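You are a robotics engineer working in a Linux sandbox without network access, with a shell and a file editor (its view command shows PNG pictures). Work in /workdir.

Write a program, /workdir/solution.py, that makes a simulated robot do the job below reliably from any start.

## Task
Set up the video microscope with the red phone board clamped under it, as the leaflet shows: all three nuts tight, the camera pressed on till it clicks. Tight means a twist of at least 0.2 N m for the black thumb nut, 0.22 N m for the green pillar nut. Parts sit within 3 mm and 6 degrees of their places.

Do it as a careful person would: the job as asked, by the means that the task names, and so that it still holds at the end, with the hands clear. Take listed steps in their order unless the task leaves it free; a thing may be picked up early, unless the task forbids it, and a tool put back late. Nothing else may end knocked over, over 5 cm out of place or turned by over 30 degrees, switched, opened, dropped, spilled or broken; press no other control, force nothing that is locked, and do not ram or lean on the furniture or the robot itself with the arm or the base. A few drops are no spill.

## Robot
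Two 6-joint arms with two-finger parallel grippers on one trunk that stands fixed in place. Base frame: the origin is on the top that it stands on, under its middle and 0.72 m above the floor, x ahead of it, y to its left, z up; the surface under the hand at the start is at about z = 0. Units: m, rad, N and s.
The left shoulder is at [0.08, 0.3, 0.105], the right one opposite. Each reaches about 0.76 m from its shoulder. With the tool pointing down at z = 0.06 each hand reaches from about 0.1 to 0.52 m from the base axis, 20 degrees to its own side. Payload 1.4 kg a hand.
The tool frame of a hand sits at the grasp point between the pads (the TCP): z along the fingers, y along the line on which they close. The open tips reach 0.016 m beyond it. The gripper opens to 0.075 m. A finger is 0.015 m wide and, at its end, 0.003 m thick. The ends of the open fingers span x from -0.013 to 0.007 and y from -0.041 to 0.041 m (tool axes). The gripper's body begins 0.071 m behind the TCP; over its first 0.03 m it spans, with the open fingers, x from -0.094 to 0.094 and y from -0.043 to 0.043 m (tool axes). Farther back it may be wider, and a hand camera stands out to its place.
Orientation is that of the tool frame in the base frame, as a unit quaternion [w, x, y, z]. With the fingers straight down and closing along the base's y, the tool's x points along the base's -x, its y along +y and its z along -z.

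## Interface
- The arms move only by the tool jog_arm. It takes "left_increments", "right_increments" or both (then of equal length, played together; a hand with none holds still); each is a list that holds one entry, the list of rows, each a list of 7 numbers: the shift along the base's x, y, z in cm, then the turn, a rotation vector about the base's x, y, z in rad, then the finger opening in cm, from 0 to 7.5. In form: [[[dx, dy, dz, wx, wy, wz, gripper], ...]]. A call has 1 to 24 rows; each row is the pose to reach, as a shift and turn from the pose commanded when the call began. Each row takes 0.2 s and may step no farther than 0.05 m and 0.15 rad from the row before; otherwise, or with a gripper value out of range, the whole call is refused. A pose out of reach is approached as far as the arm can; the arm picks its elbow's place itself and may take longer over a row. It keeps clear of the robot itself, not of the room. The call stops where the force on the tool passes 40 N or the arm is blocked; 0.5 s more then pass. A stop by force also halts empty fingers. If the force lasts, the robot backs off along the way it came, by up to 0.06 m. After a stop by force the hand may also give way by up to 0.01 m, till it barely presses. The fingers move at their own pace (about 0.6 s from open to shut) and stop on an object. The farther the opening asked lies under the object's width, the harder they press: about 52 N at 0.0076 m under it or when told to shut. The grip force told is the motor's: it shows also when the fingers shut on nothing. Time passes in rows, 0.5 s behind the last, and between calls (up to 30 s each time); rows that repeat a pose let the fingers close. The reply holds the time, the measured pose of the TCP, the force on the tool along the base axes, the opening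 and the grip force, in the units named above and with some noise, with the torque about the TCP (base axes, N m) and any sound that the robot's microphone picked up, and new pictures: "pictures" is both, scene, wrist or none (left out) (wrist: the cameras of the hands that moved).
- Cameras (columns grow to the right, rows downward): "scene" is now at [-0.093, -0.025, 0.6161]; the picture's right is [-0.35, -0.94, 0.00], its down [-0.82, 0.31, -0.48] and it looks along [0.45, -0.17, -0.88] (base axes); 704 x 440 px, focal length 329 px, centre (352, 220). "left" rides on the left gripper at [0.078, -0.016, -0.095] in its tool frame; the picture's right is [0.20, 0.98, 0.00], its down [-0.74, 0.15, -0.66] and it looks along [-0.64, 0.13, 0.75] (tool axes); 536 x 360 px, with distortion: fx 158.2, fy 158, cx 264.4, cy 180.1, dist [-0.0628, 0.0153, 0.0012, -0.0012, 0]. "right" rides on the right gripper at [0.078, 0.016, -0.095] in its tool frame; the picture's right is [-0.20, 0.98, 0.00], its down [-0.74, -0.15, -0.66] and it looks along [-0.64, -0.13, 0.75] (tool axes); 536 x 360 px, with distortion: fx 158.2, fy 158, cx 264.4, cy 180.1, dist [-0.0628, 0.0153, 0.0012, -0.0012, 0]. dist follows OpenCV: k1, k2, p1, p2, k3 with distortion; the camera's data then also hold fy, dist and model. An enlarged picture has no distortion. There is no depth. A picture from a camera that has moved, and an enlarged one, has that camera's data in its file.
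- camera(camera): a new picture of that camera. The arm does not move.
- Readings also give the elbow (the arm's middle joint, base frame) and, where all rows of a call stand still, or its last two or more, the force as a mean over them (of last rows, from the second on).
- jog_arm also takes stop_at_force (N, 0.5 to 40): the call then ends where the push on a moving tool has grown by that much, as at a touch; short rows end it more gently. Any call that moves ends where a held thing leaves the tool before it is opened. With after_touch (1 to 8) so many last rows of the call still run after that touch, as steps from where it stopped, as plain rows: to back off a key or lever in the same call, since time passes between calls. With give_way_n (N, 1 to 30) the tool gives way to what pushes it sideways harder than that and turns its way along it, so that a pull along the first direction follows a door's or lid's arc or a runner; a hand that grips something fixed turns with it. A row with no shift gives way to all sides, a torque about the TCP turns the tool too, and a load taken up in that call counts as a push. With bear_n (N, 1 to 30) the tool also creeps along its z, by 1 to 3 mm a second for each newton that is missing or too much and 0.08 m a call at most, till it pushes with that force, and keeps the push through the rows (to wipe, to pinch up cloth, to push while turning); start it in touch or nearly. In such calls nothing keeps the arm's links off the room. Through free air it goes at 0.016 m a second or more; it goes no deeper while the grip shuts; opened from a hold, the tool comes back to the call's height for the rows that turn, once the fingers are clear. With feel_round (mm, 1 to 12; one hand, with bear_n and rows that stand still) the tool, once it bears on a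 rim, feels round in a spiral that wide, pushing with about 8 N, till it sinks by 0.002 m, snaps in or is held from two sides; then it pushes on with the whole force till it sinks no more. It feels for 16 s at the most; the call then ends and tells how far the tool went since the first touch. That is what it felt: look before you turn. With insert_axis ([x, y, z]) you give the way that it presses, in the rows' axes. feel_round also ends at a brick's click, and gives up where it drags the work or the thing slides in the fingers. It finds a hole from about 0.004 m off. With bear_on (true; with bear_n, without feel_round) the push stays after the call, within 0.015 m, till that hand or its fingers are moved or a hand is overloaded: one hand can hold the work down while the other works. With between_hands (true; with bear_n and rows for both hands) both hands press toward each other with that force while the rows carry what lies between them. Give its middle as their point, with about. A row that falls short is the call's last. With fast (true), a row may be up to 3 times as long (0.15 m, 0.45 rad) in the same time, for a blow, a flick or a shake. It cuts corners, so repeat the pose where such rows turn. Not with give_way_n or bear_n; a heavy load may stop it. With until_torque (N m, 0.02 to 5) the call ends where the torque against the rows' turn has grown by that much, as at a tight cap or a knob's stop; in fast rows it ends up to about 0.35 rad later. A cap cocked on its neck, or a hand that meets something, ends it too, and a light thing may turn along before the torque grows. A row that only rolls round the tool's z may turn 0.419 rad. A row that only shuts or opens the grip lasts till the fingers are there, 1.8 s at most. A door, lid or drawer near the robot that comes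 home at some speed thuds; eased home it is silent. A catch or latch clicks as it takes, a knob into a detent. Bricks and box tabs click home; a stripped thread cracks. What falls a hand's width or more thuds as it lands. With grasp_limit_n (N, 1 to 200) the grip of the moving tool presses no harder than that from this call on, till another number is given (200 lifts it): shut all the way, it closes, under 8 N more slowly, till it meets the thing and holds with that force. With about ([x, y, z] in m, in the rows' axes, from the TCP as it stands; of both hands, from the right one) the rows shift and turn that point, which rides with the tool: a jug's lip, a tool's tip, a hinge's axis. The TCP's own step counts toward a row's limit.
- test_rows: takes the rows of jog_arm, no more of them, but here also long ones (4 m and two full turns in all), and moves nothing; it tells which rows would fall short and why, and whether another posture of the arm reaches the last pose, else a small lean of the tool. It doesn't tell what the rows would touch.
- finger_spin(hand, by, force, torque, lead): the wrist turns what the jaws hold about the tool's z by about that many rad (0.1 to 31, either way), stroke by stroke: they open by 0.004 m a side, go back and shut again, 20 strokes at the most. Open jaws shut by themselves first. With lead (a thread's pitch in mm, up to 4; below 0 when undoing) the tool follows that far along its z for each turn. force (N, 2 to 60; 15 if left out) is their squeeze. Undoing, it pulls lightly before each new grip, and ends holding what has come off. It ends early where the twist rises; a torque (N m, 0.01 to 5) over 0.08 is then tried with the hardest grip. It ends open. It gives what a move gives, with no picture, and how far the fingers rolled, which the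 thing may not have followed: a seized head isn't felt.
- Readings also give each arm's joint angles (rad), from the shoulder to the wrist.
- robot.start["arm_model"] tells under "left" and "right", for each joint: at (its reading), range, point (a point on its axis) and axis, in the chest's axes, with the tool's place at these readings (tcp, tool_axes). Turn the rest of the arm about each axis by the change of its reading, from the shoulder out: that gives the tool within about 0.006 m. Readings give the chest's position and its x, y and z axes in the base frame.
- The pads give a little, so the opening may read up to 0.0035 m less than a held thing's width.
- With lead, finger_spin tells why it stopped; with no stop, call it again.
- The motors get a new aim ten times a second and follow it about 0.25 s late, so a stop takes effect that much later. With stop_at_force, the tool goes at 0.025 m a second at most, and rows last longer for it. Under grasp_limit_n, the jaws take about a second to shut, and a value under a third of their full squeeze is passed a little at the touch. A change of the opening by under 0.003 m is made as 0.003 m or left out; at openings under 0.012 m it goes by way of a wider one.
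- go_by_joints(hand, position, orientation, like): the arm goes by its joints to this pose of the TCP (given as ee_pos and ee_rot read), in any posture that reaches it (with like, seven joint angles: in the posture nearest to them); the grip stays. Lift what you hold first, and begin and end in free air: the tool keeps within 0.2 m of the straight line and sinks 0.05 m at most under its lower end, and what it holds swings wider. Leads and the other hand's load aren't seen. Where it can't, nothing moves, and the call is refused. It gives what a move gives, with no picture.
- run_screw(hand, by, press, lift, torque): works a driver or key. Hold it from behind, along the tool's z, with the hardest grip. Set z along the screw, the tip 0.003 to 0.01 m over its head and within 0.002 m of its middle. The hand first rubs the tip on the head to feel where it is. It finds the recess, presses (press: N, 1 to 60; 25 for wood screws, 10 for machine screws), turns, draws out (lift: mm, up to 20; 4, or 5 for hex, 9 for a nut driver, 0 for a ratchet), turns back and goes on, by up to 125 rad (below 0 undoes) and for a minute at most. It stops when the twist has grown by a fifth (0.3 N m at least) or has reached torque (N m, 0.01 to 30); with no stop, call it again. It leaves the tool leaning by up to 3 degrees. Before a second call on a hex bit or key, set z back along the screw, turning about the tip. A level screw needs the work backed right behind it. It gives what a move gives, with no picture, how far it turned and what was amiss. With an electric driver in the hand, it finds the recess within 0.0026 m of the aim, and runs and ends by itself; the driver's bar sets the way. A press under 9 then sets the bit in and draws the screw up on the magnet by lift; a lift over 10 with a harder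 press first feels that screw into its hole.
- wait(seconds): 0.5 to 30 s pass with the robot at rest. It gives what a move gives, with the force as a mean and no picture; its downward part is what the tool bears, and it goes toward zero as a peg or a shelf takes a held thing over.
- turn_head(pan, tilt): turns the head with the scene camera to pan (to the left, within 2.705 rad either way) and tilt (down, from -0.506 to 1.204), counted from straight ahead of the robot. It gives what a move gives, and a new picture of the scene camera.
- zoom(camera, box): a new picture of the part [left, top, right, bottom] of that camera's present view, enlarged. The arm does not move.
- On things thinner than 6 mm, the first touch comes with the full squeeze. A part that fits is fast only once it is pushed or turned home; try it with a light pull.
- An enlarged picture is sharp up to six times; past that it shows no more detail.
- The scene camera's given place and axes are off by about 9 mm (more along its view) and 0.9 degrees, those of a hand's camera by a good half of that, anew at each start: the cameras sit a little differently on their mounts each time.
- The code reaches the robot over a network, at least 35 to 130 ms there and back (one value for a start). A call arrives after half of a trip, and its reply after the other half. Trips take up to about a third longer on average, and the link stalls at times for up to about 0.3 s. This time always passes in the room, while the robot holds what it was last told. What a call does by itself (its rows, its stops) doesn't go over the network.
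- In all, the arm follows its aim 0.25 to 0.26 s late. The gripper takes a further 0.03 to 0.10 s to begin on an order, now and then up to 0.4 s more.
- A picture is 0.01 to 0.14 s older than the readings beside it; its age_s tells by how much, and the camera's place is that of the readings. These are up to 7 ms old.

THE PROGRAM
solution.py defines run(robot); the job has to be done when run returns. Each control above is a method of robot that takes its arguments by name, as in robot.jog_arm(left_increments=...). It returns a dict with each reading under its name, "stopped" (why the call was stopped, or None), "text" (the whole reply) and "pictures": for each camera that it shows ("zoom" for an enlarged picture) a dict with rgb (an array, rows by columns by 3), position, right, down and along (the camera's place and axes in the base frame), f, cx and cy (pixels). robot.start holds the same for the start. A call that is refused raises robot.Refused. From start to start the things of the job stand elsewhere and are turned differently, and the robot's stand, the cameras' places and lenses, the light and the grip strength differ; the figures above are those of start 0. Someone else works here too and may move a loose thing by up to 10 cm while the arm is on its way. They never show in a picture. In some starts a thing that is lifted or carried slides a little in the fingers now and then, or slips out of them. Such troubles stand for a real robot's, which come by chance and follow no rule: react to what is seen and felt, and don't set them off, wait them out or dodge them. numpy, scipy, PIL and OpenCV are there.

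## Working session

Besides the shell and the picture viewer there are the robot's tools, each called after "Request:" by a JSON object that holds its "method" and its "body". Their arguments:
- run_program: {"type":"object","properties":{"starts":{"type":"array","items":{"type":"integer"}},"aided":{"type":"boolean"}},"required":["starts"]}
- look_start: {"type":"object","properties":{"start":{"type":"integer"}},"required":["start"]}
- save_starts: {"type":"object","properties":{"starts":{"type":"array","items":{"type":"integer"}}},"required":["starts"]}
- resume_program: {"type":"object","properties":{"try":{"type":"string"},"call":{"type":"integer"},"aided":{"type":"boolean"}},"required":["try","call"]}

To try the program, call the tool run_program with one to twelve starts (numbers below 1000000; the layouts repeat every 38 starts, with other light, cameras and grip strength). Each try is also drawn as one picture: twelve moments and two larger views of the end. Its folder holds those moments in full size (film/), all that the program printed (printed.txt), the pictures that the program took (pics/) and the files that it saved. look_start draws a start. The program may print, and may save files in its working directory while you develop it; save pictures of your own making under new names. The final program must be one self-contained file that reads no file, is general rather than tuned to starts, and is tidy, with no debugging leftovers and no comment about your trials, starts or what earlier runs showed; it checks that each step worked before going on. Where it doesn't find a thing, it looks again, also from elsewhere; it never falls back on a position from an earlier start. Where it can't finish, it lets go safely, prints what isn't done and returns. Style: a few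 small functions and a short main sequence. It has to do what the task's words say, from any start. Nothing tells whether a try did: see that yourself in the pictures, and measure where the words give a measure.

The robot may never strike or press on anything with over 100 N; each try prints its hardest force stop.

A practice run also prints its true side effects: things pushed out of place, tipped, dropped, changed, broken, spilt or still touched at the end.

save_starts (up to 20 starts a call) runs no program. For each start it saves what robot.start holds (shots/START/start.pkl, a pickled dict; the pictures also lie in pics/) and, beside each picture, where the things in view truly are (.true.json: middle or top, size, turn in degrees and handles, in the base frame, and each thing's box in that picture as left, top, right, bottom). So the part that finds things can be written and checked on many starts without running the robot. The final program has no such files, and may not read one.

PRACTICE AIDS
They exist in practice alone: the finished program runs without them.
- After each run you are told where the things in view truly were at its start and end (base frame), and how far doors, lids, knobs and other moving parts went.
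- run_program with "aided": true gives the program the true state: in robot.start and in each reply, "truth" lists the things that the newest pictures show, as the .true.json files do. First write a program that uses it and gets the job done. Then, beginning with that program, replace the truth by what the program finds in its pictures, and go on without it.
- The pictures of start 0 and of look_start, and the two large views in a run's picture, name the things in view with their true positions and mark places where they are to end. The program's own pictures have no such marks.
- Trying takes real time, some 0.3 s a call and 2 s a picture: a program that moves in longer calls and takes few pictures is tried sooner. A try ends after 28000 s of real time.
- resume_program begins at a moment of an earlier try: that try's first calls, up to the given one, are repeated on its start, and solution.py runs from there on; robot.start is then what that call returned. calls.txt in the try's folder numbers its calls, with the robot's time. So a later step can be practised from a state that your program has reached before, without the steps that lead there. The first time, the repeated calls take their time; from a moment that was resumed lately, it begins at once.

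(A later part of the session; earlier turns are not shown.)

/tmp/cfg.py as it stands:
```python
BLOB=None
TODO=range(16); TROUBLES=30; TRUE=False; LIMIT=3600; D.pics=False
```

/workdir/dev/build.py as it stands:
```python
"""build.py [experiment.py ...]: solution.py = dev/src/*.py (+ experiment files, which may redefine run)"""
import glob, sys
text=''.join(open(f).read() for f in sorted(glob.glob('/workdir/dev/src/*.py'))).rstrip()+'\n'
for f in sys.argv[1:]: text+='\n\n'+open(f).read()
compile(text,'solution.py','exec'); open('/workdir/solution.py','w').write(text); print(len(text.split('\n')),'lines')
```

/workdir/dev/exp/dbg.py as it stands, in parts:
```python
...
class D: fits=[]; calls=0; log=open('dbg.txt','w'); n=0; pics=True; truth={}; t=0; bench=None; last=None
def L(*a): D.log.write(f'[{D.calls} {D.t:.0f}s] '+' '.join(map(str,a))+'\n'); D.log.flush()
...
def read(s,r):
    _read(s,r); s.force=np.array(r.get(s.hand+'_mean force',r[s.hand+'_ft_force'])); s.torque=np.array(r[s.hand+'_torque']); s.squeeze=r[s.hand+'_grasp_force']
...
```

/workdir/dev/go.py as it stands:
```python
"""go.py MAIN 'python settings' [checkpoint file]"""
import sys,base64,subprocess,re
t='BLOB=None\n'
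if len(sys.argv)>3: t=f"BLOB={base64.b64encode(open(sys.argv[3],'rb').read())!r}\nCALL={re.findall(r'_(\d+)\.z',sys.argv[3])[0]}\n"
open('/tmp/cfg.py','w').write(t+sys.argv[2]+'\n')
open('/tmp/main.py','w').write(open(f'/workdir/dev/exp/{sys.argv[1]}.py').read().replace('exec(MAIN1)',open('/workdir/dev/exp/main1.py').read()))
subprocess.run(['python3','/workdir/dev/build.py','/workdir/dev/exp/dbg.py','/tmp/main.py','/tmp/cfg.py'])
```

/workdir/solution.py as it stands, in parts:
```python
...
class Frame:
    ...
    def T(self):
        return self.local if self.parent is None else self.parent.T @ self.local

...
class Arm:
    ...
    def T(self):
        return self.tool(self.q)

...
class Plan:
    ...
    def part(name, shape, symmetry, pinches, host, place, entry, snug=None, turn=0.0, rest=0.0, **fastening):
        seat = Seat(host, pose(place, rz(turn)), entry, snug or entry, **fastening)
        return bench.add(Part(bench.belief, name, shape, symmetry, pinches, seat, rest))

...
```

```bash
cd /workdir; cat dev/src/85_skills.py
```

```text
# ---------------------------------------------------------------- picking and placing

STAND_DECK = 22.9                                 # just over the blocks of the clamps
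NEARLY_SHUT = 13.0
NUDGED, FALLEN = spread((12, 12, 0.3), (0.003, 0.003, 0.2)), spread((8, 8, 4), (0.1, 0.1, 0.2))


def in_hand(part, slide, across=0.4):
    """The doubt about a held part that may have slid that far between the fingers, mostly downward."""
    carry, down = lever(part.local[:3, 3]), np.r_[part.parent.T[2, :3] * (slide, 0, slide), 0, 0, 0]
    return carry @ (spread((across * slide, 0.1, across * slide), (0.004, 0.025 * slide, 0.004)) + np.outer(down, down)) @ carry.T


def over(part, goal, height):
    """The tool's pose that holds the part that high over its goal."""
    T = lifted(goal, height)
    return part.parent.eased(T @ inv(part.local), T[:3, 3]) if height > part.seat.snug + 4 else T @ inv(part.local)


def look_at_held(bench, part):
    """Looks how the part hangs in the fingers."""
    bench.look(part.parent.camera, [part], {part: in_hand(part, 8.0, 0.6)})


def take_hold(plan):
    """Shuts the fingers on the part. That centres it between them, and squares it up unless it jams on its edges."""
    part, arm = plan.part, plan.arm
    arm.grip(0, max(plan.pinch.squeeze, 80 * abs(plan.skew)))
    excess = arm.width + 1.5 - plan.pinch.width
    if not -3.5 < excess < 3.5 + 22 * abs(plan.skew):
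        part.dropped, part.fumbles = True, part.fumbles + 1
        part.loosen(NUDGED)
        raise Trouble(f'the fingers did not shut on the {part.name}')
    x, _, z, _, pitch, _ = gap(pose(), inv(part.T @ plan.approach) @ arm.T)
    part.put(arm, arm.T @ inv((plan.approach if excess > 5 else plan.grasp) @ pose((x, 0, z), ry(pitch))), spread(0, 0))
    part.loosen(in_hand(part, 0.5, 1.2 + 15 * abs(plan.skew)) + spread(0, 0.1 * abs(plan.skew)))
    arm.held, arm.held_width, arm.clicked, part.fumbles = part, arm.width, False, 0


def likeliest_lie(view, part, others):
    """The evidence, pose and lie that suit a close view of a fallen part best. Each way up is fitted roughly, and again where the best one lies."""
    believed = part.lie(part.T)
    best = 0, part.T, believed
    for doubt in (FALLEN, FALLEN / 9):
        _, seen, was = best
        for lie in part.lies():
            T = seen if (lie == was).all() else levelled(seen, was) @ inv(was) @ lie
            T = pose((apply(seen, part.shape.middle) - apply(T, part.shape.middle)) * (1, 1, 0)) @ T
            T = locate(view, part.shape, T, doubt, others).T
            merit = evidence(view, part.shape, T, others) * (1.12 if (lie == believed).all() else 1)
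            best = max(best, (merit, T, lie), key=lambda find: find[0])
    return best


def tell_lie(bench, arm, part):
    """Looks from close by which way up a part lies that has fallen; some of its sides are much alike from afar."""
    view = arm.camera.zoom(part.corners, 16)
    merit, T, lie = likeliest_lie(view, part, bench.scene(part) + arm.bodies(arm.q)[:1])
    if merit > 15 and (lie != part.lie(part.T)).any():
        part.put(None, *repose(bench, part, T, view.T[:3, 3]))


def examine(bench, part):
    """Takes the nearer hand to where it can tell how a fallen part lies."""
    arm = min(bench.arms, key=lambda arm: norm(arm.foot[:3, 3] - part.middle))
    choices = outlooks(bench, arm, part.middle)
    for q in islice((q for q in choices if in_sight(arm, q, part.corners, bench.scene(part) + arm.bodies(q)[:1]).mean() > 0.9), 1):
        bench.travel(arm, q, WIDE_OPEN)
        tell_lie(bench, arm, part)
        bench.look(arm.camera, [part], {part: FALLEN, arm: SWAY})


def make_sure(bench, plan, margin=12):
    """Looks from the hand, or else from the head, whether the part still lies where the plan has it."""
    part, arm = plan.part, plan.arm
    part.loosen(spread((1, 1, 0), (0, 0, 0.02)))
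    slack, round_it = {part: FALLEN if part.dropped else NUDGED}, np.concatenate([part.corners + margin * rz(k * PI / 2)[0] for k in range(4)])
    if hidden(bench, plan, arm.q, part.T):
        bench.look(bench.head, [part], slack, round_it)
    else:
        if part.dropped and margin and unit(arm.camera.T[:3, 3] - part.middle)[2] > 0.55:
            tell_lie(bench, arm, part)
        part.found = bool(bench.look(arm.camera, [part], {**slack, arm: SWAY}, round_it))
    if not part.found or norm(gap(part.origin @ plan.grasp, part.T @ plan.grasp) * (1, 1, 1, 12, 12, 0)) > 12:
        bench.plan = None if part.found else plan
        raise Trouble(f'the {part.name} is not where it was')


def fetch(bench, plan):
    """Goes to the part, makes sure of it from close by, if need be over what is in the way, and takes hold of it."""
    part, arm = plan.part, plan.arm
    part.local = part.local @ plan.pick_turn
    part.origin = part.T
    before = backed(part.T @ plan.approach, STANDOFF)
    higher = (arm.solve(lifted(before, rise)) for rise in range(20, 140, 20) if hidden(bench, plan, arm.joints(before), part.T))
    for q in islice((q for q in higher if q is not None and not hidden(bench, plan, q, part.T) and bench.clearance(arm, [q], plan.opening)[0] > 5), 1):
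        bench.travel(arm, q, plan.opening)
        make_sure(bench, plan)
    bench.travel(arm, arm.joints(before), plan.opening)
    for distance in (14, 0, 0):
        make_sure(bench, plan, distance)
        goal = backed(part.T @ plan.approach, distance)
        miss = arm.settle(goal, np.array([1.5, 1.5, 0.8]) + distance)
        if miss > 5 + distance + max(goal[2, 3] - arm.T[2, 3], 0):
            arm.line(backed(arm.T, STANDOFF - distance), 8.0)
            part.found, part.fumbles = False, part.fumbles + 1
            raise Trouble(f'something is in the way at the {part.name}')
        if miss < 2.2 and not distance:
            break
    part.origin = part.T
    take_hold(plan)


def lift(bench, plan):
    """Raises the held part clear of the table, or of its guide, and looks how it hangs."""
    part, arm = plan.part, plan.arm
    rise = STANDOFF + part.origin[2, 3] - part.T[2, 3]
    if norm(part.miss[:2]) < 50 and part.miss[2] > -6:
        rise = max(rise, part.seat.entry + 14 - part.miss[2])
    while rise > 0 and arm.solve(arm.raised(arm.aimed, rise)) is None:
        rise -= 2
    arm.line(arm.raised(arm.aimed, max(rise, 0)), 8.0)
    part.loosen(in_hand(part, 0.6))
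    look_at_held(bench, part)
    bench.look(bench.head, [part], {arm: SWAY})


def attend(bench, plan):
    """Takes the idle hand to where its camera sees the held part and its seat from another side than the working one."""
    part, arm, idle = plan.part, plan.arm, plan.arm.other
    spot, work = part.seat.T[:3, 3] + UP * part.seat.entry, [plan.goal @ pose(R=rz(-k * plan.sweep / 3)) @ plan.grasp for k in range(4)]
    beside = [arm.q, *(arm.joints(backed(lifted(T, plan.drop), back)) for T in work[:4 if plan.sweep else 1] for back in (0, STANDOFF))]
    side = unit((arm.camera.T[:3, 3] - spot)[:2])
    points = np.r_[apply(lifted(plan.goal, part.seat.entry + 6), part.shape.sketch), apply(plan.goal, part.shape.sketch)]
    bodies = bench.scene(part) + arm.bodies(arm.q)

    def cost(way):
        return abs(norm(way) - 240) / 200 + 2 * abs(unit(way)[2] - 0.5) + abs(unit(way[:2]) @ side) / 2

    choices = outlooks(bench, idle, spot, cost, [q for q in beside if q is not None])
    shown = [in_sight(idle, q, points, bodies + idle.bodies(q)[:1]).mean() - k / 200 for k, q in enumerate(choices)]
    try:
        if choices:
            bench.swing(idle, choices[np.argmax(shown)])
    except Trouble:
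        bench.park(idle)


def see_stand(bench, arm):
    """Makes sure of the stand, which slides easily, from the idle hand and the head, or else from the working hand."""
    stand = bench.stand
    stand.loosen(spread((0.1, 0.1, 0), (0, 0, 0.001)))
    seen = bench.look(arm.other.camera, [stand], {stand: NUDGED / 4, arm.other: SWAY}) + bench.look(bench.head, [stand], {stand: NUDGED / 4})
    if not (seen or bench.look(arm.camera, [stand], {stand: NUDGED / 4})):
        find_again(bench, stand)
        raise Trouble('the stand has shifted')


def watch(bench, plan):
    """Looks at the held part and what it is to go on, from both hands and from the head."""
    part, arm, stand = plan.part, plan.arm, bench.stand
    see_stand(bench, arm)
    spot = part.seat.T[:3, 3] + UP * part.seat.entry
    marks = [t for t in bench.things if t is stand or t.seated and t.shape.distance(apply(inv(t.T), spot[None]))[0] < 45]
    near = np.r_[part.corners, spot + np.array([(x, y, -min(spot[2] - 10, 45)) for x in (-20, 20) for y in (-20, 20)])]
    part.loosen(in_hand(part, 0.5))
    look_at_held(bench, part)
    bench.look_round(arm, [*marks, part], {arm: SWAY}, near)


def allow_for_slide(bench, plan):
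    """Makes sure that the hand has room at the seat with the part as it now hangs."""
    actual = replace(plan, grasp=inv(plan.part.local))
    if norm(gap(plan.grasp, actual.grasp) * (1, 1, 1, 50, 50, 50)) > 6:
        cost, plan.drop = seat_cost(bench, actual, plan.goal)
        if cost == np.inf:
            raise Trouble(f'the {plan.part.name} has slid too far in the fingers')


def line_up(bench, plan):
    """Lowers the held part from some way over its guide to just over it."""
    watch(bench, plan)
    allow_for_slide(bench, plan)
    plan.arm.settle(over(plan.part, plan.goal, plan.part.seat.entry + 6), 1.5)
    watch(bench, plan)


def carry(bench, plan):
    """Brings the held part close over its seat; how far the arm sags under it is found out higher up."""
    part, arm, entry = plan.part, plan.arm, plan.part.seat.entry
    allow_for_slide(bench, plan)
    stops = [arm.joints(over(part, plan.goal, entry + rise)) for rise in (26, 20, 14, 8)]
    stops = [q for q in stops if q is not None and arm.nimble(q)]
    if not stops:
        raise Trouble(f'the {part.name} cannot be held over its place')
    bench.travel(arm, stops[0])
    with suppress(Stopped):
        arm.settle(arm.aimed, 5.0)
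    part.seat.allow_for_play()
    attend(bench, plan)
    line_up(bench, plan)


def wiggle(bench, plan, T, size, depth, hopping=False):
    """Rubs the held part round about the tool pose T, pressing lightly so that it drops into its guide, and lets it sink."""
    arm, axis, path = plan.arm, pose(apply(T, plan.part.local[:3, 3])), []
    way, twist = bench.chance.uniform(0, 2 * PI), (0.015 if size > 2 else 0.04) * (plan.part.symmetry < ROUND)
    for k in range(18):
        reach = size * math.sin(1.26 * k) * (not hopping)
        shift = pose(reach * rz(way + 0.29 * k)[:, 0] - 1.5 * UP, rz(twist * math.sin(0.9 * k)))
        hop = hopping * size / 400 * bench.chance.choice((-1, 1), 6) * bench.chance.uniform(0.6, 1.3, 6)
        path.append(arm.pushing(axis @ shift @ inv(axis) @ T, axis[:3, 3], 0.7) + hop)
    arm.send(arm.along(T, 2.5) + path + arm.along(lifted(T, -depth), 1.6, start=lifted(T, -3)))


def resting_height(plan):
    """How high over its seat the part is when the hand can take it no lower."""
    part, seat = plan.part, plan.part.seat
    tips = apply(inv(part.local), fingers(round(plan.arm.width)).corners)[:, 2].min()
    return seat.thread or (3.0 if seat.click else max(plan.drop, -tips))


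def beside_stud(plan, attempt):
    """Feels whether a nut that has gone down hangs free instead of resting on its thread."""
    part, arm = plan.part, plan.arm
    arm.line(lifted(arm.T, -part.miss[2] - 2.5), 2.0)
    free = part.miss[2] < 2.3 - attempt / 3 or norm(part.miss[:2]) > 4.2 + attempt / 4
    arm.relax()
    if free:
        arm.loosen(SWAY)
    return free


def enter(bench, plan):
    """Gets the part into its guide. Where it catches, it is raised and tried again close by."""
    part, arm, level = plan.part, plan.arm, plan.part.seat.snug
    for attempt in range(20):
        goal = pose(0.6 * math.sqrt(attempt) * rz(2.4 * attempt)[:, 0]) @ plan.goal
        arm.glide(over(part, goal, level + 4))
        end = min(resting_height(plan), level)
        wiggle(bench, plan, over(part, goal, level), 4.0, min(7, level - end + 4), (attempt + (part.symmetry == ROUND)) % 2)
        down = part.miss[2] < max(level - 3.2, end + 1.5 + attempt / 20)
        if down and not (part.seat.twist and beside_stud(plan, attempt)):
            return
        arm.line(lifted(arm.T, level + 6 - part.miss[2]), 4.0)
        if part.seat.twist and part.miss[2] < level - 1.5:
            return arm.relax()
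        if down or attempt % 3 == 1:
            watch(bench, plan)
    raise Trouble(f'the {part.name} does not go onto its guide')


def lay(bench, plan):
    """Holds a part that is too thin to feel its pocket just over it, and shifts it till it is seen to be in line."""
    part, arm = plan.part, plan.arm
    for attempt in range(5):
        arm.settle(over(part, plan.goal, max(resting_height(plan), 1.5) + 1.0), np.array([0.4, 0.4, 0.9]))
        watch(bench, plan)
        if np.abs(part.corners - apply(plan.goal, part.shape.corners))[:, :2].max() < 0.55 + attempt / 10:
            return


def slide(bench, plan):
    """Follows the guide down, and tells whether that worked. Where the part sticks, it is rocked and held more loosely."""
    part, arm, stuck = plan.part, plan.arm, 0
    while (way := part.miss[2] - resting_height(plan)) > 1.8 and stuck < 4 and (part.engaged or norm(part.miss[:2]) < 5):
        before = part.miss[2]
        arm.line(lifted(arm.T, -min(way + 3, 10)), 2.0)
        if before - part.miss[2] < min(way - 1.8, 4):
            stuck += 1
            if part.seat.let_go and part.symmetry > 1:
                arm.grip(0, 4)
            wiggle(bench, plan, arm.T, 1.0, 4)
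    return way <= max(part.seat.let_go - plan.drop, 4) and norm(part.miss[:2]) <= 6


def insert(bench, plan):
    """Takes the part into its guide and down it. One that only rides on the rim is raised and lined up anew."""
    part, arm = plan.part, plan.arm
    for _ in range(3):
        enter(bench, plan)
        if part.seat.twist:
            return
        if slide(bench, plan):
            plan.drop = max(part.miss[2], 0) * bool(part.seat.let_go)
            return
        if part.engaged:
            break
        arm.line(arm.raised(arm.T, part.seat.entry + 14 - part.miss[2]), 4.0)
        arm.loosen(SWAY)
        line_up(bench, plan)
    raise Trouble(f'the {part.name} does not go down')


def screw_down(plan):
    """Turns a nut clockwise, stroke by stroke, till three strokes running have ended against its twist."""
    part, arm, goal, tight = plan.part, plan.arm, plan.goal, 0
    shares = np.linspace(0, 1, int(plan.sweep / 0.13) + 2)
    arc = [arm.joints(lifted(goal, 0.5 - 2 * share) @ pose(R=rz(-plan.sweep * share)) @ plan.grasp) for share in shares]
    for _ in range(int(2.5 * part.seat.thread * 2 * PI / plan.sweep)):
        arm.opening = plan.pinch.width + 9
        reached = np.argmin([norm(q - arm.q) for q in arc])
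        arm.send([arm.target, *joint_steps(arm.q, arc[reached], 10.0, 0.1)[1:-1], *arc[reached::-1]])
        arm.opening = 0
        try:
            arm.send([arm.target, *arc[1:]], until_torque=part.seat.twist + 0.1)
            tight = 0
        except Stopped as stop:
            tight = tight + 1 if 'torque' in str(stop) else 0
        part.put(arm, lifted(goal, part.seat.thread / 2), spread(1.0, 0.01))
        if tight == 3:
            part.loose = False
            return
    raise Trouble(f'the {part.name} does not come tight')


def press_on(plan):
    """Pushes the part straight down, harder and harder, till it clicks."""
    part, arm = plan.part, plan.arm
    for force in range(4, 39, 2):
        T = over(part, plan.goal, part.miss[2])
        arm.send(joint_steps(arm.target, arm.pushing(T, part.middle, force), 8.0, 0.05)[1:])
        if arm.clicked:
            return
    raise Trouble(f'the {part.name} does not click')


def let_go(plan, host):
    """Opens the fingers and draws them back."""
    part, arm = plan.part, plan.arm
    arm.relax()
    arm.held = None
    part.attach(host)
    part.loose &= not (part.seat.click and arm.clicked)
    arm.grip(min(max(plan.pinch.width, arm.width) + (8 if host else 13), WIDE_OPEN))
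    arm.line(backed(arm.aimed, arm.scope(arm.aimed, plan.retreat)), 8.0)


def touchdown(bench, plan):
    """The tool's pose at which the part as it now hangs meets the table at its stopover, level if that can be done."""
    part, goal = plan.part, plan.stopover @ plan.seat_turn
    level = pick_cost(bench, replace(plan, grasp=inv(part.local), skew=0), goal, [part]) < np.inf
    tool = goal @ (inv(part.local) if level else plan.grasp)
    return lifted(tool, apply(goal, part.shape.corners)[:, 2].min() - apply(tool @ part.local, part.shape.corners)[:, 2].min())


def set_down(bench, plan):
    """Carries the held part to its stopover and leaves it there."""
    part, arm = plan.part, plan.arm
    bench.travel(arm, arm.joints(arm.raised(touchdown(bench, plan), STANDOFF)))
    look_at_held(bench, part)
    tool = touchdown(bench, plan)
    arm.settle(lifted(tool, 6), 2.5)
    arm.line(lifted(tool, -4), 2.0)
    let_go(plan, None)
    part.put(None, levelled(part.T, plan.stopover @ plan.seat_turn), spread((2, 2, 0.1), (0.001, 0.001, 0.04)))
    part.rest = part.T[2, 3] * part.upright
    if plan.lean:
        part.lose()


def vantages(bench, arm, point):
    """Leaves the hand where it is, then takes it out of the way, then to other places from which it sees the point."""
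    yield
    bench.park(arm)
    yield
    for q in outlooks(bench, arm, point)[:9:4]:
        if bench.visit(arm, q):
            yield


def check(bench, plan):
    """Looks whether the part sits on its seat, from elsewhere too if it does not show at once or seems to be off."""
    part, seat, arm, doubts = plan.part, plan.part.seat, plan.arm, 0
    astray = spread((2, 2, 1 + max(plan.drop / 2, min(seat.entry, 25) / 3)), 0.05)
    seat.allow_for_play()
    for _ in vantages(bench, arm, apply(seat.T, part.shape.middle)):
        see_stand(bench, arm)
        part.put(seat.host, seat.T, spread((0.7, 0.7, 1.2), 0.02))
        part.found = part in bench.look_round(arm, [seat.host, part], {part: astray})
        doubts += part.found and not part.home
        if part.home or doubts == 2:
            break
    if not part.found:
        part.lose()
    part.loose |= bool(seat.twist) and not part.home
    part.seated = part.home and not part.loose


def pushers(bench, part, point, way):
    """Ways for fingertips to stand against that point of a seated flat part's edge, just over the blocks of the clamps.

    One finger of the open hand takes a long side; the nearly shut hand takes an end, astride the stud.
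    """
    low, opening = STAND_DECK - part.seat.T[2, 3], NEARLY_SHUT if way[1] else part.pinches[0].width + 9
    for arm, side, tilt in product(bench.arms, (1, -1), TILTS[4:]):
        pinch = Pinch(opening, low, low + 2.5)
        tool = pinch.tool(side, tilt)
        pad = apply(tool, PAD)
        reach = (pad[pad[:, 2] < pinch.high] @ way).max() if way[1] else -opening / 2
        yield Plan(part, arm, pinch, pose(point - reach * way) @ tool, abs(tilt))


def push_edge(bench, part, point, way, distance):
    """Pushes a flat part that way, from that distance till that point of its edge is in its place."""
    def costed(plan):
        end = part.seat.T @ plan.grasp
        start = pose(-(distance + 4) * ahead) @ end
        return replace(plan, cost=plan.cost + strain(bench, plan.arm, [end, start, backed(start, STANDOFF)], plan.pinch.width, [part]))

    ahead = part.seat.T[:3, :3] @ way
    for plan in cheapest(map(costed, pushers(bench, part, point, way)))[:1]:
        arm, start = plan.arm, pose(-(distance + 4) * way) @ plan.grasp
        bench.travel(arm, arm.joints(backed(part.seat.T @ start, STANDOFF)), plan.pinch.width)
        for height in (8, 0):
            bench.look(arm.camera, [bench.stand], {arm: SWAY})
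            if arm.settle(lifted(part.seat.T @ start, height), np.array([1.5, 1.5, 0.7]) + height) > 5 + height:
                arm.line(backed(arm.T, STANDOFF), 8.0)
                return arm
        for beyond in (2, 3.5, 5, 6.5):
            arm.line(part.seat.T @ pose(beyond * way) @ plan.grasp, 0.8)
            if gap(part.seat.T @ plan.grasp, arm.T)[:3] @ ahead > 0.8:
                break
        arm.line(lifted(part.seat.T @ start, 2), 3.0)
        arm.line(backed(arm.aimed, STANDOFF), 8.0)
        return arm


def strokes(bench, part):
    """Level strokes of the fingertips that push a part toward open table: their cost, hand, first pose and shift."""
    def room(points):
        return min(bench.clutter.distance(points).min() - 5, *(shape.distance(apply(inv(T), points)).min() for shape, T in others))

    points, others = apply(part.T, part.shape.points) - part.middle, bench.scene(part) + [(FOOT_ZONE, arm.foot) for arm in bench.arms] + [MAST]
    for angle, length in product(np.arange(0, 2 * PI, PI / 6), (35, 70)):
        way, side, _ = rz(angle).T
        rooms = [room(points + part.middle + way * gone + 2 * UP) for gone in np.arange(0, length + 1, 7)]
        if min(rooms) < min(rooms[0], 1) - 1:
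            continue
        crowded = (25 - min(room((points + part.middle + way * length) * (1, 1, 0) + 8 * UP), 25)) / 12 + 1 - length / 70
        for low in np.linspace(points[:, 2].min() + 1, points[:, 2].max() - 4, 5):
            met = points[(points[:, 2] > low + 3) & (np.abs(points @ side) < 12)] @ way
            for arm, hand, tilt in product(bench.arms, (1, -1), (-0.3, 0, 0.3, 0.6) if len(met) else ()):
                start = pose(part.middle + way * (met.min() - 20)) @ Pinch(NEARLY_SHUT, low, low + 3, angle + PI / 2).tool(hand, tilt)
                cost = strain(bench, arm, [start, backed(start, STANDOFF)], NEARLY_SHUT)
                if cost < np.inf:
                    stroke = [pose(way * gone) @ start for gone in np.linspace(0, length + 13, 10)]
                    cost += 2 * strain(bench, arm, [*stroke, backed(stroke[-1], STANDOFF)], NEARLY_SHUT, [part])
                    yield cost + crowded + abs(tilt) / 2 + (low - points[:, 2].min()) / 40, arm, start, way * (length + 13)


def shove(bench, part):
    """Pushes a fallen part that can't be taken off whatever props it up, and tells whether it could try that."""
    if part.shape is BOARD or not part.propped:
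        return False
    bench.least_room = LEAST_ROOMS[0]
    cost, arm, start, shift = min(strokes(bench, part), key=lambda stroke: stroke[0] + bench.chance.uniform(0, 0.3), default=[np.inf] * 4)
    if cost == np.inf:
        return False
    start, part.fumbles = inv(part.T) @ start, 0
    bench.travel(arm, arm.joints(backed(part.T @ start, STANDOFF)), NEARLY_SHUT)
    bench.look(arm.camera, [bench.stand, part], {arm: SWAY})
    part.lose()
    if arm.settle(part.T @ start, 1.5) < 6:
        arm.line(pose(shift) @ part.T @ start, 3.0)
    arm.line(backed(arm.aimed, STANDOFF), 8.0)
    return True


def nudge(bench, plan):
    """Pushes a flat part that rides on its guides in between them, each time where its edge stands out most."""
    part, (x, y, _) = plan.part, plan.part.shape.hi
    points = np.array([(0, y, 0), (0, -y, 0), *((side * x, along, 0) for side in (1, -1) for along in (0, 22, -22))])
    ways = -np.sign(points) * np.where(points[:, :1], (1, 0, 0), (0, 1, 0))
    for _ in range(6):
        out = dots(points - apply(inv(part.seat.T) @ part.T, points), ways) - np.abs(points[:, 1] * ways[:, 0]) / 100
        if part.seated or not part.found or out.max() > 9:
            return
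        k = np.argmax(out + bench.chance.normal(0, 0.25, len(out)))
        check(bench, replace(plan, arm=push_edge(bench, part, points[k], ways[k], max(out[k], 0)) or plan.arm))
```

```bash
cd /workdir; cat dev/exp/dbg.py | head -60; cat >> dev/exp/main1.py <<'EOF'
_shove=shove
def shove(bench,part):
    n=D.calls; was=part.T[:3,3].round(); p=part.propped; r=_shove(bench,part); L('SHOVE',r,'propped',p,'from',was,'calls',D.calls-n); return r
EOF
python3 dev/go.py main1 "TODO=[0]; TROUBLES=8; TRUE=False; LIMIT=700; D.pics=False"; python3 -c "import ast;ast.parse(open('solution.py').read())"
```

```text
# ---- development instrumentation
import re, pickle, time, base64, zlib, traceback, sys
np.set_printoptions(precision=2,suppress=True,linewidth=200)
class D: fits=[]; calls=0; log=open('dbg.txt','w'); n=0; pics=True; truth={}; t=0; bench=None; last=None
def L(*a): D.log.write(f'[{D.calls} {D.t:.0f}s] '+' '.join(map(str,a))+'\n'); D.log.flush()
class Spy:
    def __init__(s,r): s.__dict__['r']=r
    def __getattr__(s,k):
        f=getattr(s.r,k)
        if not callable(f) or k=='Refused': return f
        def g(**kw):
            o=f(**kw); D.calls+=1; D.t=o.get('time',D.t)
            if k=='test_rows': return o
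            if k!='zoom': D.last=o
            if D.t>globals().get('LIMIT',3000): raise RuntimeError('time limit')
            for t in o.get('truth',[]):
                c=1000*np.array(t['centre']); old=D.truth.setdefault(t['name'],[])
                if old and min(norm(c-u) for u in old)>12 and not any(a.held and key_of(a.held)==TRUTH.get(t['name'],[0])[0] for a in (D.bench.arms if D.bench else [])): L('MOVED',t['name'],c.round(),t['foot_top_z'])
                if not old or min(norm(c-u) for u in old)>12: old.append(c)
            if k!='zoom':
                odd=[l for l in o['text'].split('\n') if l.strip() and not re.match(r'(left|right)_(ee_pos|ee_rot|ft_force|torque|width|grasp_force|joint angles|elbow|mean force)|chest|head|time|stops so far|truth|taken|(left|right) joints allow',l)]
                if odd: L('TEXT',k,odd)
            return o
        return g
def overlay(view,items,others=()):
    im=np.clip(view.rgb,0,255).astype('u1')[:,:,::-1].copy()
    for k,(shape,T) in enumerate(items):
        e=Edges(view,shape,T,[it for j,it in enumerate(items) if j!=k]+list(others))
        if len(e.local)==0: continue
        px,off,w=e.peaks(T,5); good=(w*np.exp(-0.5*(off/1.3)**2)).max(1)>0.3
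        for u,g in zip(px,good): cv2.circle(im,(int(round(u[0])),int(round(u[1]))),1,(0,255,0) if g else (0,0,255),-1)
    return im
def fmt(g): return '('+' '.join(f'{v:.1f}' for v in g[:3])+' | '+' '.join(f'{math.degrees(v):.1f}' for v in g[3:])+')'
_locate=locate
def locate(view,shape,T,cov,others):
    f=_locate(view,shape,T,cov,others); D.fits.append((f,T,cov,others)); del D.fits[:-2]; return f
_see=Bench.see
_learn=Bench.learn
def learn(self,camera,thing,fit): D.used=fit; return _learn(self,camera,thing,fit)
Bench.learn=learn
def see(self,view,camera,thing,*a,**k):
    D.fits=[]; D.used=None
    ok=_see(self,view,camera,thing,*a,**k); far=len(D.fits)>1 and D.used is D.fits[1][0]; f,T,cov,others=D.fits[far]; D.n+=1
    if far: L(f'FAR #{D.n}',camera.name[0],thing.name,f'{D.fits[0][0].score:.2f}/{D.fits[0][0].count} -> {f.score:.2f}/{f.count}',fmt(gap(T,f.T)))
    L(f'see#{D.n} {camera.name[0]} {thing.name}: {"ok" if ok else "NO"} sc {f.score:.2f} n {f.count} moved',fmt(gap(T,f.T)),'sd',fmt(np.sqrt(np.diag(cov))),f'px/mm {view.scale(thing.middle):.1f}')
    if ok and camera.name and thing.name!='fingers' and view.rgb.shape[1]<1000:
        nm=lambda sh: next((k for k,v in SHAPES.items() if v is sh),None) or ('fingers',sh.solids[0].corners[:,1].min()*2-6,1.5)
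        with open('obs.pkl','ab') as fo: pickle.dump(dict(n=D.n,name=thing.name,shape=nm(thing.shape),cam=camera.name,jpg=cv2.imencode('.jpg',np.clip(view.rgb,0,255).astype('u1'),[1,95])[1],f=view.f,centre=view.centre,C=view.T,T=f.T,cov=cov,others=[(nm(sh),U) for sh,U in others]),fo)
    if D.pics:
        im=overlay(view,[(thing.shape,f.T)],others); cv2.putText(im,f'{D.n} {thing.name} {f.score:.2f}',(4,16),0,0.55,(255,0,255),2); cv2.imwrite(f's{D.n:04d}.jpg',im,[1,85])
    return ok
Bench.see=see
_find=Survey.find
def find(self,*a,**k):
    m,f=_find(self,*a,**k); L(f'  find merit {m:.2f}',f.T[:3,3].round() if f else None); return m,f
Survey.find=find
TRUTH={'teal board cradle':('cradle',90,(0,0)),'red phone board':('board',90,(0,0)),'gold board clamp':('clamp',-90,(0,-0.5)),'black thumb nut':('thumb',0,(0,0)),'green pillar nut':('green',0,(0,0)),
'thick silver washer':('washer',0,(0,0)),'long black spacer':('long',0,(0,0)),'short orange spacer':('orange',0,(0,0)),'white ring lamp':('lamp',90,(-48.5,0)),'grey focus arm':('focus',90,(-47,0)),
'black monitor bracket':('bracket',90,(0,-64)),'black zoom lens':('lens',0,(0,0)),'blue microscope camera':('camera',0,(0,0)),'small white monitor':('monitor',90,(0,0))}
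def truth_pose(t):
3012 lines
```

Request:
{"method": "run_program", "body": {"starts": [97], "aided": true}}

```text
start 97: the program ran to its end; ended at 212 s after 117 calls; force stops 0; side effects: none; picture: runs/062_start97/film.png
truly, at the start (base frame, m): teal board cradle middle [0.458, -0.25, 0.004], turned -33.0 degrees; red phone board middle [0.376, 0.034, 0.01], turned -98.0 degrees; gold board clamp middle [0.167, 0.163, 0.004], turned 172.0 degrees; gold board clamp middle [0.113, -0.011, 0.004], turned -46.0 degrees; long black spacer middle [0.342, 0.132, 0.028], turned 65.0 degrees; short orange spacer middle [0.411, 0.176, 0.01], turned -156.0 degrees; white ring lamp middle [0.404, -0.371, 0.011], turned 74.0 degrees; grey focus arm middle [0.171, -0.474, 0.02], turned -147.0 degrees; black zoom lens middle [0.48, -0.13, 0.043], turned -36.0 degrees; black monitor bracket middle [0.371, -0.572, 0.012], turned 23.0 degrees; thick silver washer middle [0.544, 0.008, 0.003], turned 100.0 degrees; small white monitor middle [0.446, -0.019, 0.043], turned -88.0 degrees; black thumb nut middle [0.304, 0.017, 0.008], turned 7.0 degrees; black thumb nut middle [0.188, -0.023, 0.008], turned 168.0 degrees; blue microscope camera middle [0.599, -0.177, 0.02], turned 90.0 degrees; green pillar nut middle [0.138, -0.152, 0.008], turned 141.0 degrees
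truly, at the end (base frame, m): teal board cradle middle [0.277, -0.185, 0.02], turned 90.0 degrees; red phone board middle [0.376, 0.034, 0.01], turned -98.0 degrees; gold board clamp middle [0.167, 0.163, 0.004], turned 172.0 degrees; gold board clamp middle [0.113, -0.011, 0.004], turned -46.0 degrees; long black spacer middle [0.342, 0.132, 0.028], turned 65.0 degrees; short orange spacer middle [0.411, 0.176, 0.01], turned -156.0 degrees; white ring lamp middle [0.404, -0.371, 0.011], turned 74.0 degrees; grey focus arm middle [0.171, -0.474, 0.02], turned -147.0 degrees; black zoom lens middle [0.48, -0.13, 0.043], turned -36.0 degrees; black monitor bracket middle [0.371, -0.572, 0.012], turned 23.0 degrees; thick silver washer middle [0.544, 0.008, 0.003], turned 100.0 degrees; small white monitor middle [0.446, -0.019, 0.043], turned -88.0 degrees; black thumb nut middle [0.304, 0.017, 0.008], turned 7.0 degrees; black thumb nut middle [0.188, -0.023, 0.008], turned 168.0 degrees; blue microscope camera middle [0.599, -0.177, 0.02], turned 90.0 degrees; green pillar nut middle [0.138, -0.152, 0.008], turned 141.0 degrees
```

```bash
cd /workdir; grep -n "start" dev/src/*.py | grep -n "robot.start\|\.start\b" ; grep -n "def restore" -A22 dev/exp/dbg.py; sed -n 1,45p dev/src/60_bench.py; cat runs/061_start97/printed.txt; sed -n 78,135p runs/061_start97/calls.txt
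```

```text
7:dev/src/50_arm.py:25:        self.read(robot.start)
9:dev/src/50_arm.py:74:        self.belief.fade(slice(self.slot.start + 6, self.slot.start + 12), 1.0, cov)
15:dev/src/50_arm.py:246:        self.robot, self.name, self.lens = robot, name, robot.start['pictures'][name]
16:dev/src/50_arm.py:282:        self.told = told_pose(robot.start['pictures']['scene'])
84:def restore(robot,blob):
85-    import io
86-    cache={}
87-    class U(pickle.Unpickler):
88-        def persistent_load(s,i):
89-            if i=='robot': return robot
90-            if isinstance(i,str): return SHAPES[i]
91-            if i[0]=='none': return None
92-            if i[0]=='class': return globals()[i[1]]
93-            if i[0]=='lens': return dict(i[1],rgb=np.zeros(i[1]['rgb'],'u1'))
94-            c=Clutter.__new__(Clutter); c.set_heights(i[1].astype(int)); return c
95-    bench,stand,parts=U(io.BytesIO(zlib.decompress(base64.b64decode(blob)))).load()
96-    bench.least_room=0.5
97-    class B:
98-        belief=Belief(); things=[]
99-        def add(s,t): s.things.append(t); return t
100-    b=B(); b.stand=b.add(Thing(b.belief,'stand',STAND)); bench.stand=stand
101-    for t in bench.things: t.__dict__.setdefault('seated',False); t.__dict__.setdefault('dropped',False)
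102-    bench.arms[1].other,bench.arms[0].other=bench.arms
103-    add_kit(b); bench.plan=None
104-    for a in bench.arms: a.foot=pose((60,300*SIDE[a.hand],0)); a.__dict__.setdefault("adrift",False)
105-    for p,n in zip(parts,b.things[1:]):
106-        host=p.seat.host; p.pinches=n.pinches; p.failed=[]; p.seat=replace(n.seat,host=host)
# ---------------------------------------------------------------- the bench: things, looking and finding a way

ROUND = 24                                        # the symmetry given to round things
ON_TABLE = spread((25, 25, 0.1), (0.001, 0.001, 0.2))
MODEL_ERROR = spread(0.12, 0.003)
LEAST_ROOMS = 0.5, -1.5, -3.5                     # round the hand at a grasp, which is reckoned with some mm to spare
GIRTH = np.repeat([74.0, 97.5], [8, 4])           # the robot keeps its arms apart as if their spines were this thick


class Thing(Frame):
    """Something with a shape. It lies at height rest till it is moved, and looks the same after each 1/symmetry turn."""

    def __init__(self, belief, name, shape, symmetry=1, rest=0.0):
        super().__init__(belief, None, pose(), spread(0, 0))
        self.name, self.shape, self.symmetry, self.rest = name, shape, symmetry, rest
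        self.found = self.mapped = self.dropped = self.seated = False

    @property
    def middle(self):
        return apply(self.T, self.shape.middle)

    @property
    def corners(self):
        return apply(self.T, self.shape.corners)

    @property
    def upright(self):
        return self.T[2, 2] > 0.7

    def lose(self):
        self.attach(None)
        self.found, self.dropped, self.rest = False, True, 0.0

    def turns(self):
        return [pose(R=rz(2 * PI * k / self.symmetry)) for k in range(self.symmetry)]

    @property
    def reversible(self):
        """Whether it is the same either way up."""
        return len(self.shape.solids) == 1

    def lies(self):
        """The ways in which it may lie on the table: upright or, once it has fallen, rolled over about its length."""
        size, lies = self.shape.hi - self.shape.lo, [pose((0, 0, self.rest))]
        for quarters in (1, 2, 3)[:self.dropped * (1 if self.reversible else 3)]:
the teal cradle slipped out of the fingers; trying again
the teal cradle is not where it was; trying again
something is in the way at the teal cradle; trying again
something is in the way at the teal cradle; trying again
something is in the way at the teal cradle; trying again
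something is in the way at the teal cradle; trying again
something is in the way at the teal cradle; trying again
Stopped: no hand can take the teal cradle to its place. Not in place: teal cradle, red phone board, left gold clamp, right gold clamp, left thumb nut, right thumb nut, long spacer, ring lamp, orange spacer, focus arm, monitor bracket, washer, green nut, zoom lens, blue camera, monitor
78 160.7 s jog_arm
79 160.8 s zoom
80 163.5 s jog_arm
81 166.7 s jog_arm
82 168.2 s jog_arm
83 168.3 s zoom
84 168.5 s zoom
85 172.1 s jog_arm
86 173.7 s wait
87 175.3 s jog_arm
88 176.4 s jog_arm
89 176.6 s zoom
90 212.0 s jog_arm
91 212.9 s go_by_joints
92 214.2 s jog_arm
93 215.7 s jog_arm
94 221.3 s jog_arm
95 222.3 s jog_arm
96 222.5 s zoom
97 224.5 s jog_arm
98 224.7 s zoom
99 246.7 s jog_arm
100 248.0 s jog_arm
101 249.4 s jog_arm
102 254.2 s jog_arm
103 254.3 s zoom
104 254.7 s zoom
105 290.1 s jog_arm
106 291.4 s jog_arm
107 291.6 s zoom
108 294.3 s jog_arm
109 294.4 s zoom
110 297.2 s jog_arm
111 299.7 s jog_arm
112 302.1 s jog_arm
113 303.8 s jog_arm
114 305.6 s jog_arm
115 305.8 s zoom
116 314.9 s jog_arm
117 315.1 s zoom
118 315.7 s zoom
119 351.1 s jog_arm
120 352.2 s jog_arm
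121 357.8 s jog_arm
122 358.6 s jog_arm
123 358.7 s zoom
124 361.6 s jog_arm
125 361.7 s zoom
126 364.6 s jog_arm
127 367.0 s jog_arm
128 369.4 s jog_arm
129 371.1 s jog_arm
130 373.2 s jog_arm
131 373.3 s zoom
132 397.4 s jog_arm
133 402.1 s jog_arm
134 402.2 s zoom
135 402.6 s zoom
```

```bash
cd /workdir; cat dev/src/80_survey.py; ls runs/062_start97; grep -v "see#" runs/062_start97/dbg.txt | cut -c1-200 | head -40
```

```text
# ---------------------------------------------------------------- getting to know the bench

SURE, LIKELY, DOUBTFUL, FAINT = 0.42, 0.33, 0.2, 0.1          # merits of a sighting


def rise(arm):
    """Takes a hand from where it starts up and back over its own foot."""
    (x, y, _), path, T = arm.T[:3, 3], [], arm.T
    for height, tilt in ((135, 0.05), (175, 0.2), (220, 0.38), (290, 0.65)):
        start, T = T, pose((x, y, height), ry(PI - tilt))
        path += arm.along(T, start=start)
    arm.send(path)
    arm.swing(PARKED)


def mark(thing, surveys):
    for survey in surveys:
        survey.camera.recall(survey.view)
        survey.explain(thing.shape, thing.T)


def sight(bench, thing, survey):
    """The best fit of the thing in a wide view, with its merit. In doubt it is upright; if it fits no way, it may lean."""
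    survey.camera.recall(survey.view)
    others = bench.scene(thing) + survey.bodies
    finds = [survey.find(thing, lie, others) for lie in thing.lies()]
    merit, fit = max(finds, key=lambda find: find[0] * (1.12 if find is finds[0] else 1))
    if thing.dropped and FAINT < merit < SURE + 0.1:
        leaning = survey.find_leaning(thing, apply(fit.T, thing.shape.middle), others)
        merit, fit = leaning if leaning[0] > max(merit, SURE) + 0.05 else (merit, fit)
    return merit, fit, survey


def repose(bench, thing, T, eye):
    """Where on its line of sight a thing rests that was seen at T, and the doubt about that."""
    way, lie = (eye - T[:3, 3]) / (eye - T[:3, 3])[2], thing.lie(T)
    level = levelled(pose(way * (lie[2, 3] - T[2, 3])) @ T, lie)
    aslant = norm(gap(level, T)[3:]) > 0.1
    if not (thing.dropped and (aslant or sunk(thing.shape, level, bench.scene(thing)))):
        return level, ON_TABLE
    T = pose(-way * apply(T, thing.shape.corners)[:, 2].min()) @ T if aslant else level
    return surfaced(thing.shape, T, eye, bench.scene(thing)), spread((25, 25, 1.5), (0.05, 0.05, 0.2))


def adopt(bench, thing, fit, survey):
    """Takes the thing to be where the fit says; if it is new, it and its holder are entered in the first surveys."""
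    survey.camera.recall(survey.view)
    thing.put(None, *repose(bench, thing, fit.T, survey.view.T[:3, 3]))
    thing.found = bench.learn(survey.camera, thing, fit)
    if not thing.mapped:
        for other in bench.surveys:
            other.camera.recall(other.view)
            if other is not survey and survey in bench.surveys:
                bench.see(other.view, other.camera, thing, least=0.6)
        thing.mapped = True
        mark(thing, bench.surveys)
        if thing.rest:
            holder = bench.add(Thing(bench.belief, 'holder', HOLDER if thing.shape is MONITOR else BLOCK, 2))
            holder.put(thing, lifted(thing.T, -thing.rest), spread(0.5, 0.005))
            holder.attach(None)
            holder.found = True
            mark(holder, bench.surveys)


def survey_table(bench):
    """Looks for the stand and all parts, the coloured and the large ones first, and maps what else stands about."""
    bench.surveys = [Survey(bench.head, bench.head.mosaic(pan, TABLE_GRID), bench.robot_bodies()) for pan in (0.5, -0.6)]
    for thing in sorted(bench.things, key=lambda t: (t is not bench.stand, np.ptp(t.shape.solids[0].colour) < 60, -t.shape.radius)):
        merit, *find = max((sight(bench, thing, survey) for survey in bench.surveys), key=lambda find: find[0])
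        if merit > SURE:
            adopt(bench, thing, *find)
    bench.clutter = Clutter(bench.surveys)


def see_fingers(bench, arm):
    """Learns how the hand's camera sits from a picture of the fingers."""
    jaws = bench.jaws
    jaws.shape = fingers(round(arm.width, 1))
    jaws.put(arm, arm.T, spread(0.1, 0.001))
    return bench.see(arm.camera.zoom(jaws.corners[jaws.shape.corners[:, 2] > -50]), arm.camera, jaws, least=0.35, others=[])


def outlooks(bench, arm, point, cost=norm, beside=(PARKED,)):
    """Joint angles, all in free air, at which the hand's camera has the point before it, sorted by a cost of the way from there to the camera."""
    choices = []
    for q in bench.chance.uniform((-1.7, -0.7, 0.6, -0.2, -0.9, -1.2), (1.7, 1.0, 2.2, 1.4, 0.9, 1.2), (12000, 6)):
        T = arm.tool(q)
        eye = T @ arm.camera.local
        x, y, z = apply(inv(eye), point)
        if 110 < T[2, 3] < 260 + 0.7 * point[2] and T[2, 2] < -0.4 and abs(x) < 0.7 * z and abs(y) < 0.45 * z and arm.nimble(q):
            choices.append((cost(eye[:3, 3] - point), q))
    choices = (q for _, q in sorted(choices, key=lambda choice: choice[0]) if (arm.balls(q, WIDE_OPEN) @ (0, 0, 1, -1)).min() > 92)
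    return list(islice((q for q in choices if bench.clearance(arm, [q], WIDE_OPEN, beside=beside)[0] > 36), 40))


def calibrate(bench):
    """Learns where the hands and cameras truly are, from unlike views of the stand and of the fingers."""
    bench.look(bench.head, [bench.stand])
    for arm in bench.arms:
        see_fingers(bench, arm)
        choices, visited = outlooks(bench, arm, bench.stand.middle), []
        for _ in choices[:4]:
            visited.append(max(choices, key=lambda q: min((norm(q - other) for other in visited), default=0)))
            if bench.visit(arm, visited[-1]):
                bench.look(arm.camera, [bench.stand])
                see_fingers(bench, arm)
    bench.clutter = Clutter(bench.surveys)


def peer(bench, interest):
    """A hand's view of the patch of table that is of most interest; what it shows is of no more interest after."""
    near = np.linalg.norm(TABLE_GRID[interest > 0, None] - TABLE_GRID[interest > 0], axis=2) < 70
    rows = np.flatnonzero(interest)[near[np.argmax(near @ interest[interest > 0])]]
    points, options = TABLE_GRID[rows] + 5 * UP, []
    for arm in bench.arms:
        for q in outlooks(bench, arm, points.mean(0)):
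            shown = in_sight(arm, q, points, bench.scene() + arm.bodies(q)[:1])
            options.append((shown @ interest[rows] / (300 + norm(arm.tool(q)[:3, 3] - points.mean(0))), arm, q, shown))
    interest[rows] /= 2
    if options:
        _, arm, q, shown = max(options, key=lambda option: option[0])
        interest[rows[shown]] = 0
        if bench.visit(arm, q, WIDE_OPEN):
            yield Survey(arm.camera, arm.camera.zoom(points, 50), bench.robot_bodies())


def wide_views(bench, place, interest):
    """Ever more views of the table: round that place, all over, behind the arms, and into the places that stay of interest."""
    head, way = bench.head, place - bench.head.T[:3, 3]
    near = TABLE_GRID[np.linalg.norm((TABLE_GRID - place)[:, :2], axis=1) < 150]
    for arm in bench.arms:
        if len(near) and arm.T[2, 3] < 300:
            yield Survey(arm.camera, arm.camera.zoom(near), bench.robot_bodies())
        bench.park(arm)
    for pan, points in ((math.atan2(way[1], way[0]), near), (0.7, TABLE_GRID), (-0.8, TABLE_GRID)):
        yield Survey(head, head.mosaic(pan, points), bench.robot_bodies())
    for arm in bench.arms:
        behind = TABLE_GRID[(TABLE_GRID[:, 0] < 250) & (TABLE_GRID[:, 1] * SIDE[arm.hand] > 250)]
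        for q in outlooks(bench, arm, np.array([300.0, 0, 0]))[:1]:
            if bench.visit(arm, q):
                yield Survey(head, head.mosaic(1.1 * SIDE[arm.hand], behind), bench.robot_bodies())
    for _ in range(10):
        if interest.any():
            yield from peer(bench, interest)


def clues(thing, survey, merit, fit):
    """How much each point of the table is worth a closer look: where the thing may show, or something else of its size does."""
    hints = list(zip(*survey.blots(thing.shape, 5.0)))
    hints += [(apply(fit.T, thing.shape.middle), 4 * merit)] if merit > DOUBTFUL else []
    return np.max([weight * (np.linalg.norm((TABLE_GRID - place)[:, :2], axis=1) < 30) for place, weight in hints + [(0, 0)]], 0)


def search(bench, thing, least=SURE):
    """Searches for a thing that was hidden, moved or dropped. What is hidden or doubtful gets a closer look."""
    place = thing.middle if thing.mapped else np.mean([other.middle for other in bench.things if other.found] or TABLE_GRID, 0)
    nearness = 1 / (1 + (np.linalg.norm((TABLE_GRID - place)[:, :2], axis=1) / (120 if thing.mapped else 400)) ** 2)
    nearness *= (bench.clutter.distance(TABLE_GRID + 100 * UP) > 15) & (TABLE_GRID[:, 0] > 0)
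    vacant = np.min([shape.distance(apply(inv(T), TABLE_GRID + 3 * UP)) for shape, T in bench.scene() + bench.robot_bodies()], 0) > 8
    interest, hinted = nearness * vacant, np.zeros(len(TABLE_GRID))
    for survey in wide_views(bench, place, interest):
        for other in bench.things:
            if other.found and other is not thing:
                mark(other, [survey])
        merit, fit, _ = sight(bench, thing, survey)
        if merit > least:
            adopt(bench, thing, fit, survey)
            bench.clutter = Clutter(bench.surveys)
            return True
        if survey.camera is bench.head:
            pixels = survey.view.project(TABLE_GRID)
            hinted = np.maximum(hinted, 8 * nearness * clues(thing, survey, merit, fit))
            interest[:] = np.maximum(interest * (~survey.view.inside(pixels) | survey.lookup(survey.covered | survey.robot, pixels)), hinted)
    return False


def find_again(bench, thing):
    """Searches again and again: from the second time as for a thing that has fallen, and at last less strictly."""
    for least in (SURE, SURE, LIKELY):
        if search(bench, thing, least):
            return
        if thing.mapped:
            thing.lose()
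    raise Hopeless(f'the {thing.name} is not to be found')


calls.txt
ck_0_57.z
ck_end_114.z
dbg.txt
film
film.png
obs.pkl
pics
printed.txt
solution.py
views.pkl
[0 0s] WALL 06:55:45
[1 2s] MOVED gold board clamp [113. -11.   4.] [0.0, 0.008]
[1 2s] MOVED black thumb nut [188. -23.   8.] [0.0, 0.015]
[26 16s]   find merit 0.81 [ 271. -178.   -3.]
[26 16s]   find merit 0.83 [ 279. -174.    1.]
[26 16s]   find merit 0.48 [ 457. -247.    2.]
[26 16s]   find merit 0.72 [ 458. -248.    0.]
[26 16s]   find merit 0.73 [373.  38.  13.]
[26 16s]   find merit 0.72 [372.  38.  13.]
[26 16s]   find merit 0.53 [ 601. -173.   -1.]
[26 16s]   find merit 0.53 [ 601. -172.   -1.]
[26 16s]   find merit 0.81 [167. 166.  -2.]
[26 16s]   find merit 0.77 [167. 167.  -2.]
[26 16s]   find merit 0.71 [114.  -8.  -1.]
[26 16s]   find merit 0.64 [114.  -8.  -1.]
[26 16s]   find merit 0.68 [ 138. -149.    2.]
[26 16s]   find merit 0.55 [ 138. -149.    2.]
[26 16s]   find merit 0.69 [411. 178.   0.]
[26 16s]   find merit 0.68 [413. 178.  -1.]
[26 16s]   find merit 0.11 [ 143. -371.    0.]
[26 16s]   find merit 0.78 [ 313. -596.   -3.]
[26 16s]   find merit 0.79 [ 358. -356.   -0.]
[26 16s]   find merit 0.73 [ 358. -355.   -0.]
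[26 16s]   find merit 0.09 [453. 404.  -2.]
[26 16s]   find merit 0.56 [ 198. -512.   -1.]
[26 16s]   find merit 0.66 [450. -16.   1.]
[26 16s]   find merit 0.65 [447. -16.   4.]
[26 16s]   find merit 0.71 [ 481. -128.   -0.]
[26 16s]   find merit 0.72 [ 481. -128.   -2.]
[26 16s]   find merit 0.73 [343. 134.  -1.]
[26 16s]   find merit 0.71 [343. 135.  -0.]
[26 16s]   find merit 0.48 [547.  11.  -2.]
[26 16s]   find merit 0.45 [548.  11.  -2.]
[26 16s]   find merit 0.80 [305.  19.   0.]
[26 16s]   find merit 0.79 [305.  19.   0.]
[26 16s]   find merit 0.75 [189. -21.   1.]
[26 16s]   find merit 0.77 [189. -21.   1.]
[26 16s] MISSING []
[57 102s] STAND [ 279. -180.] 0
[57 102s] CHECKPOINT 0 57
```

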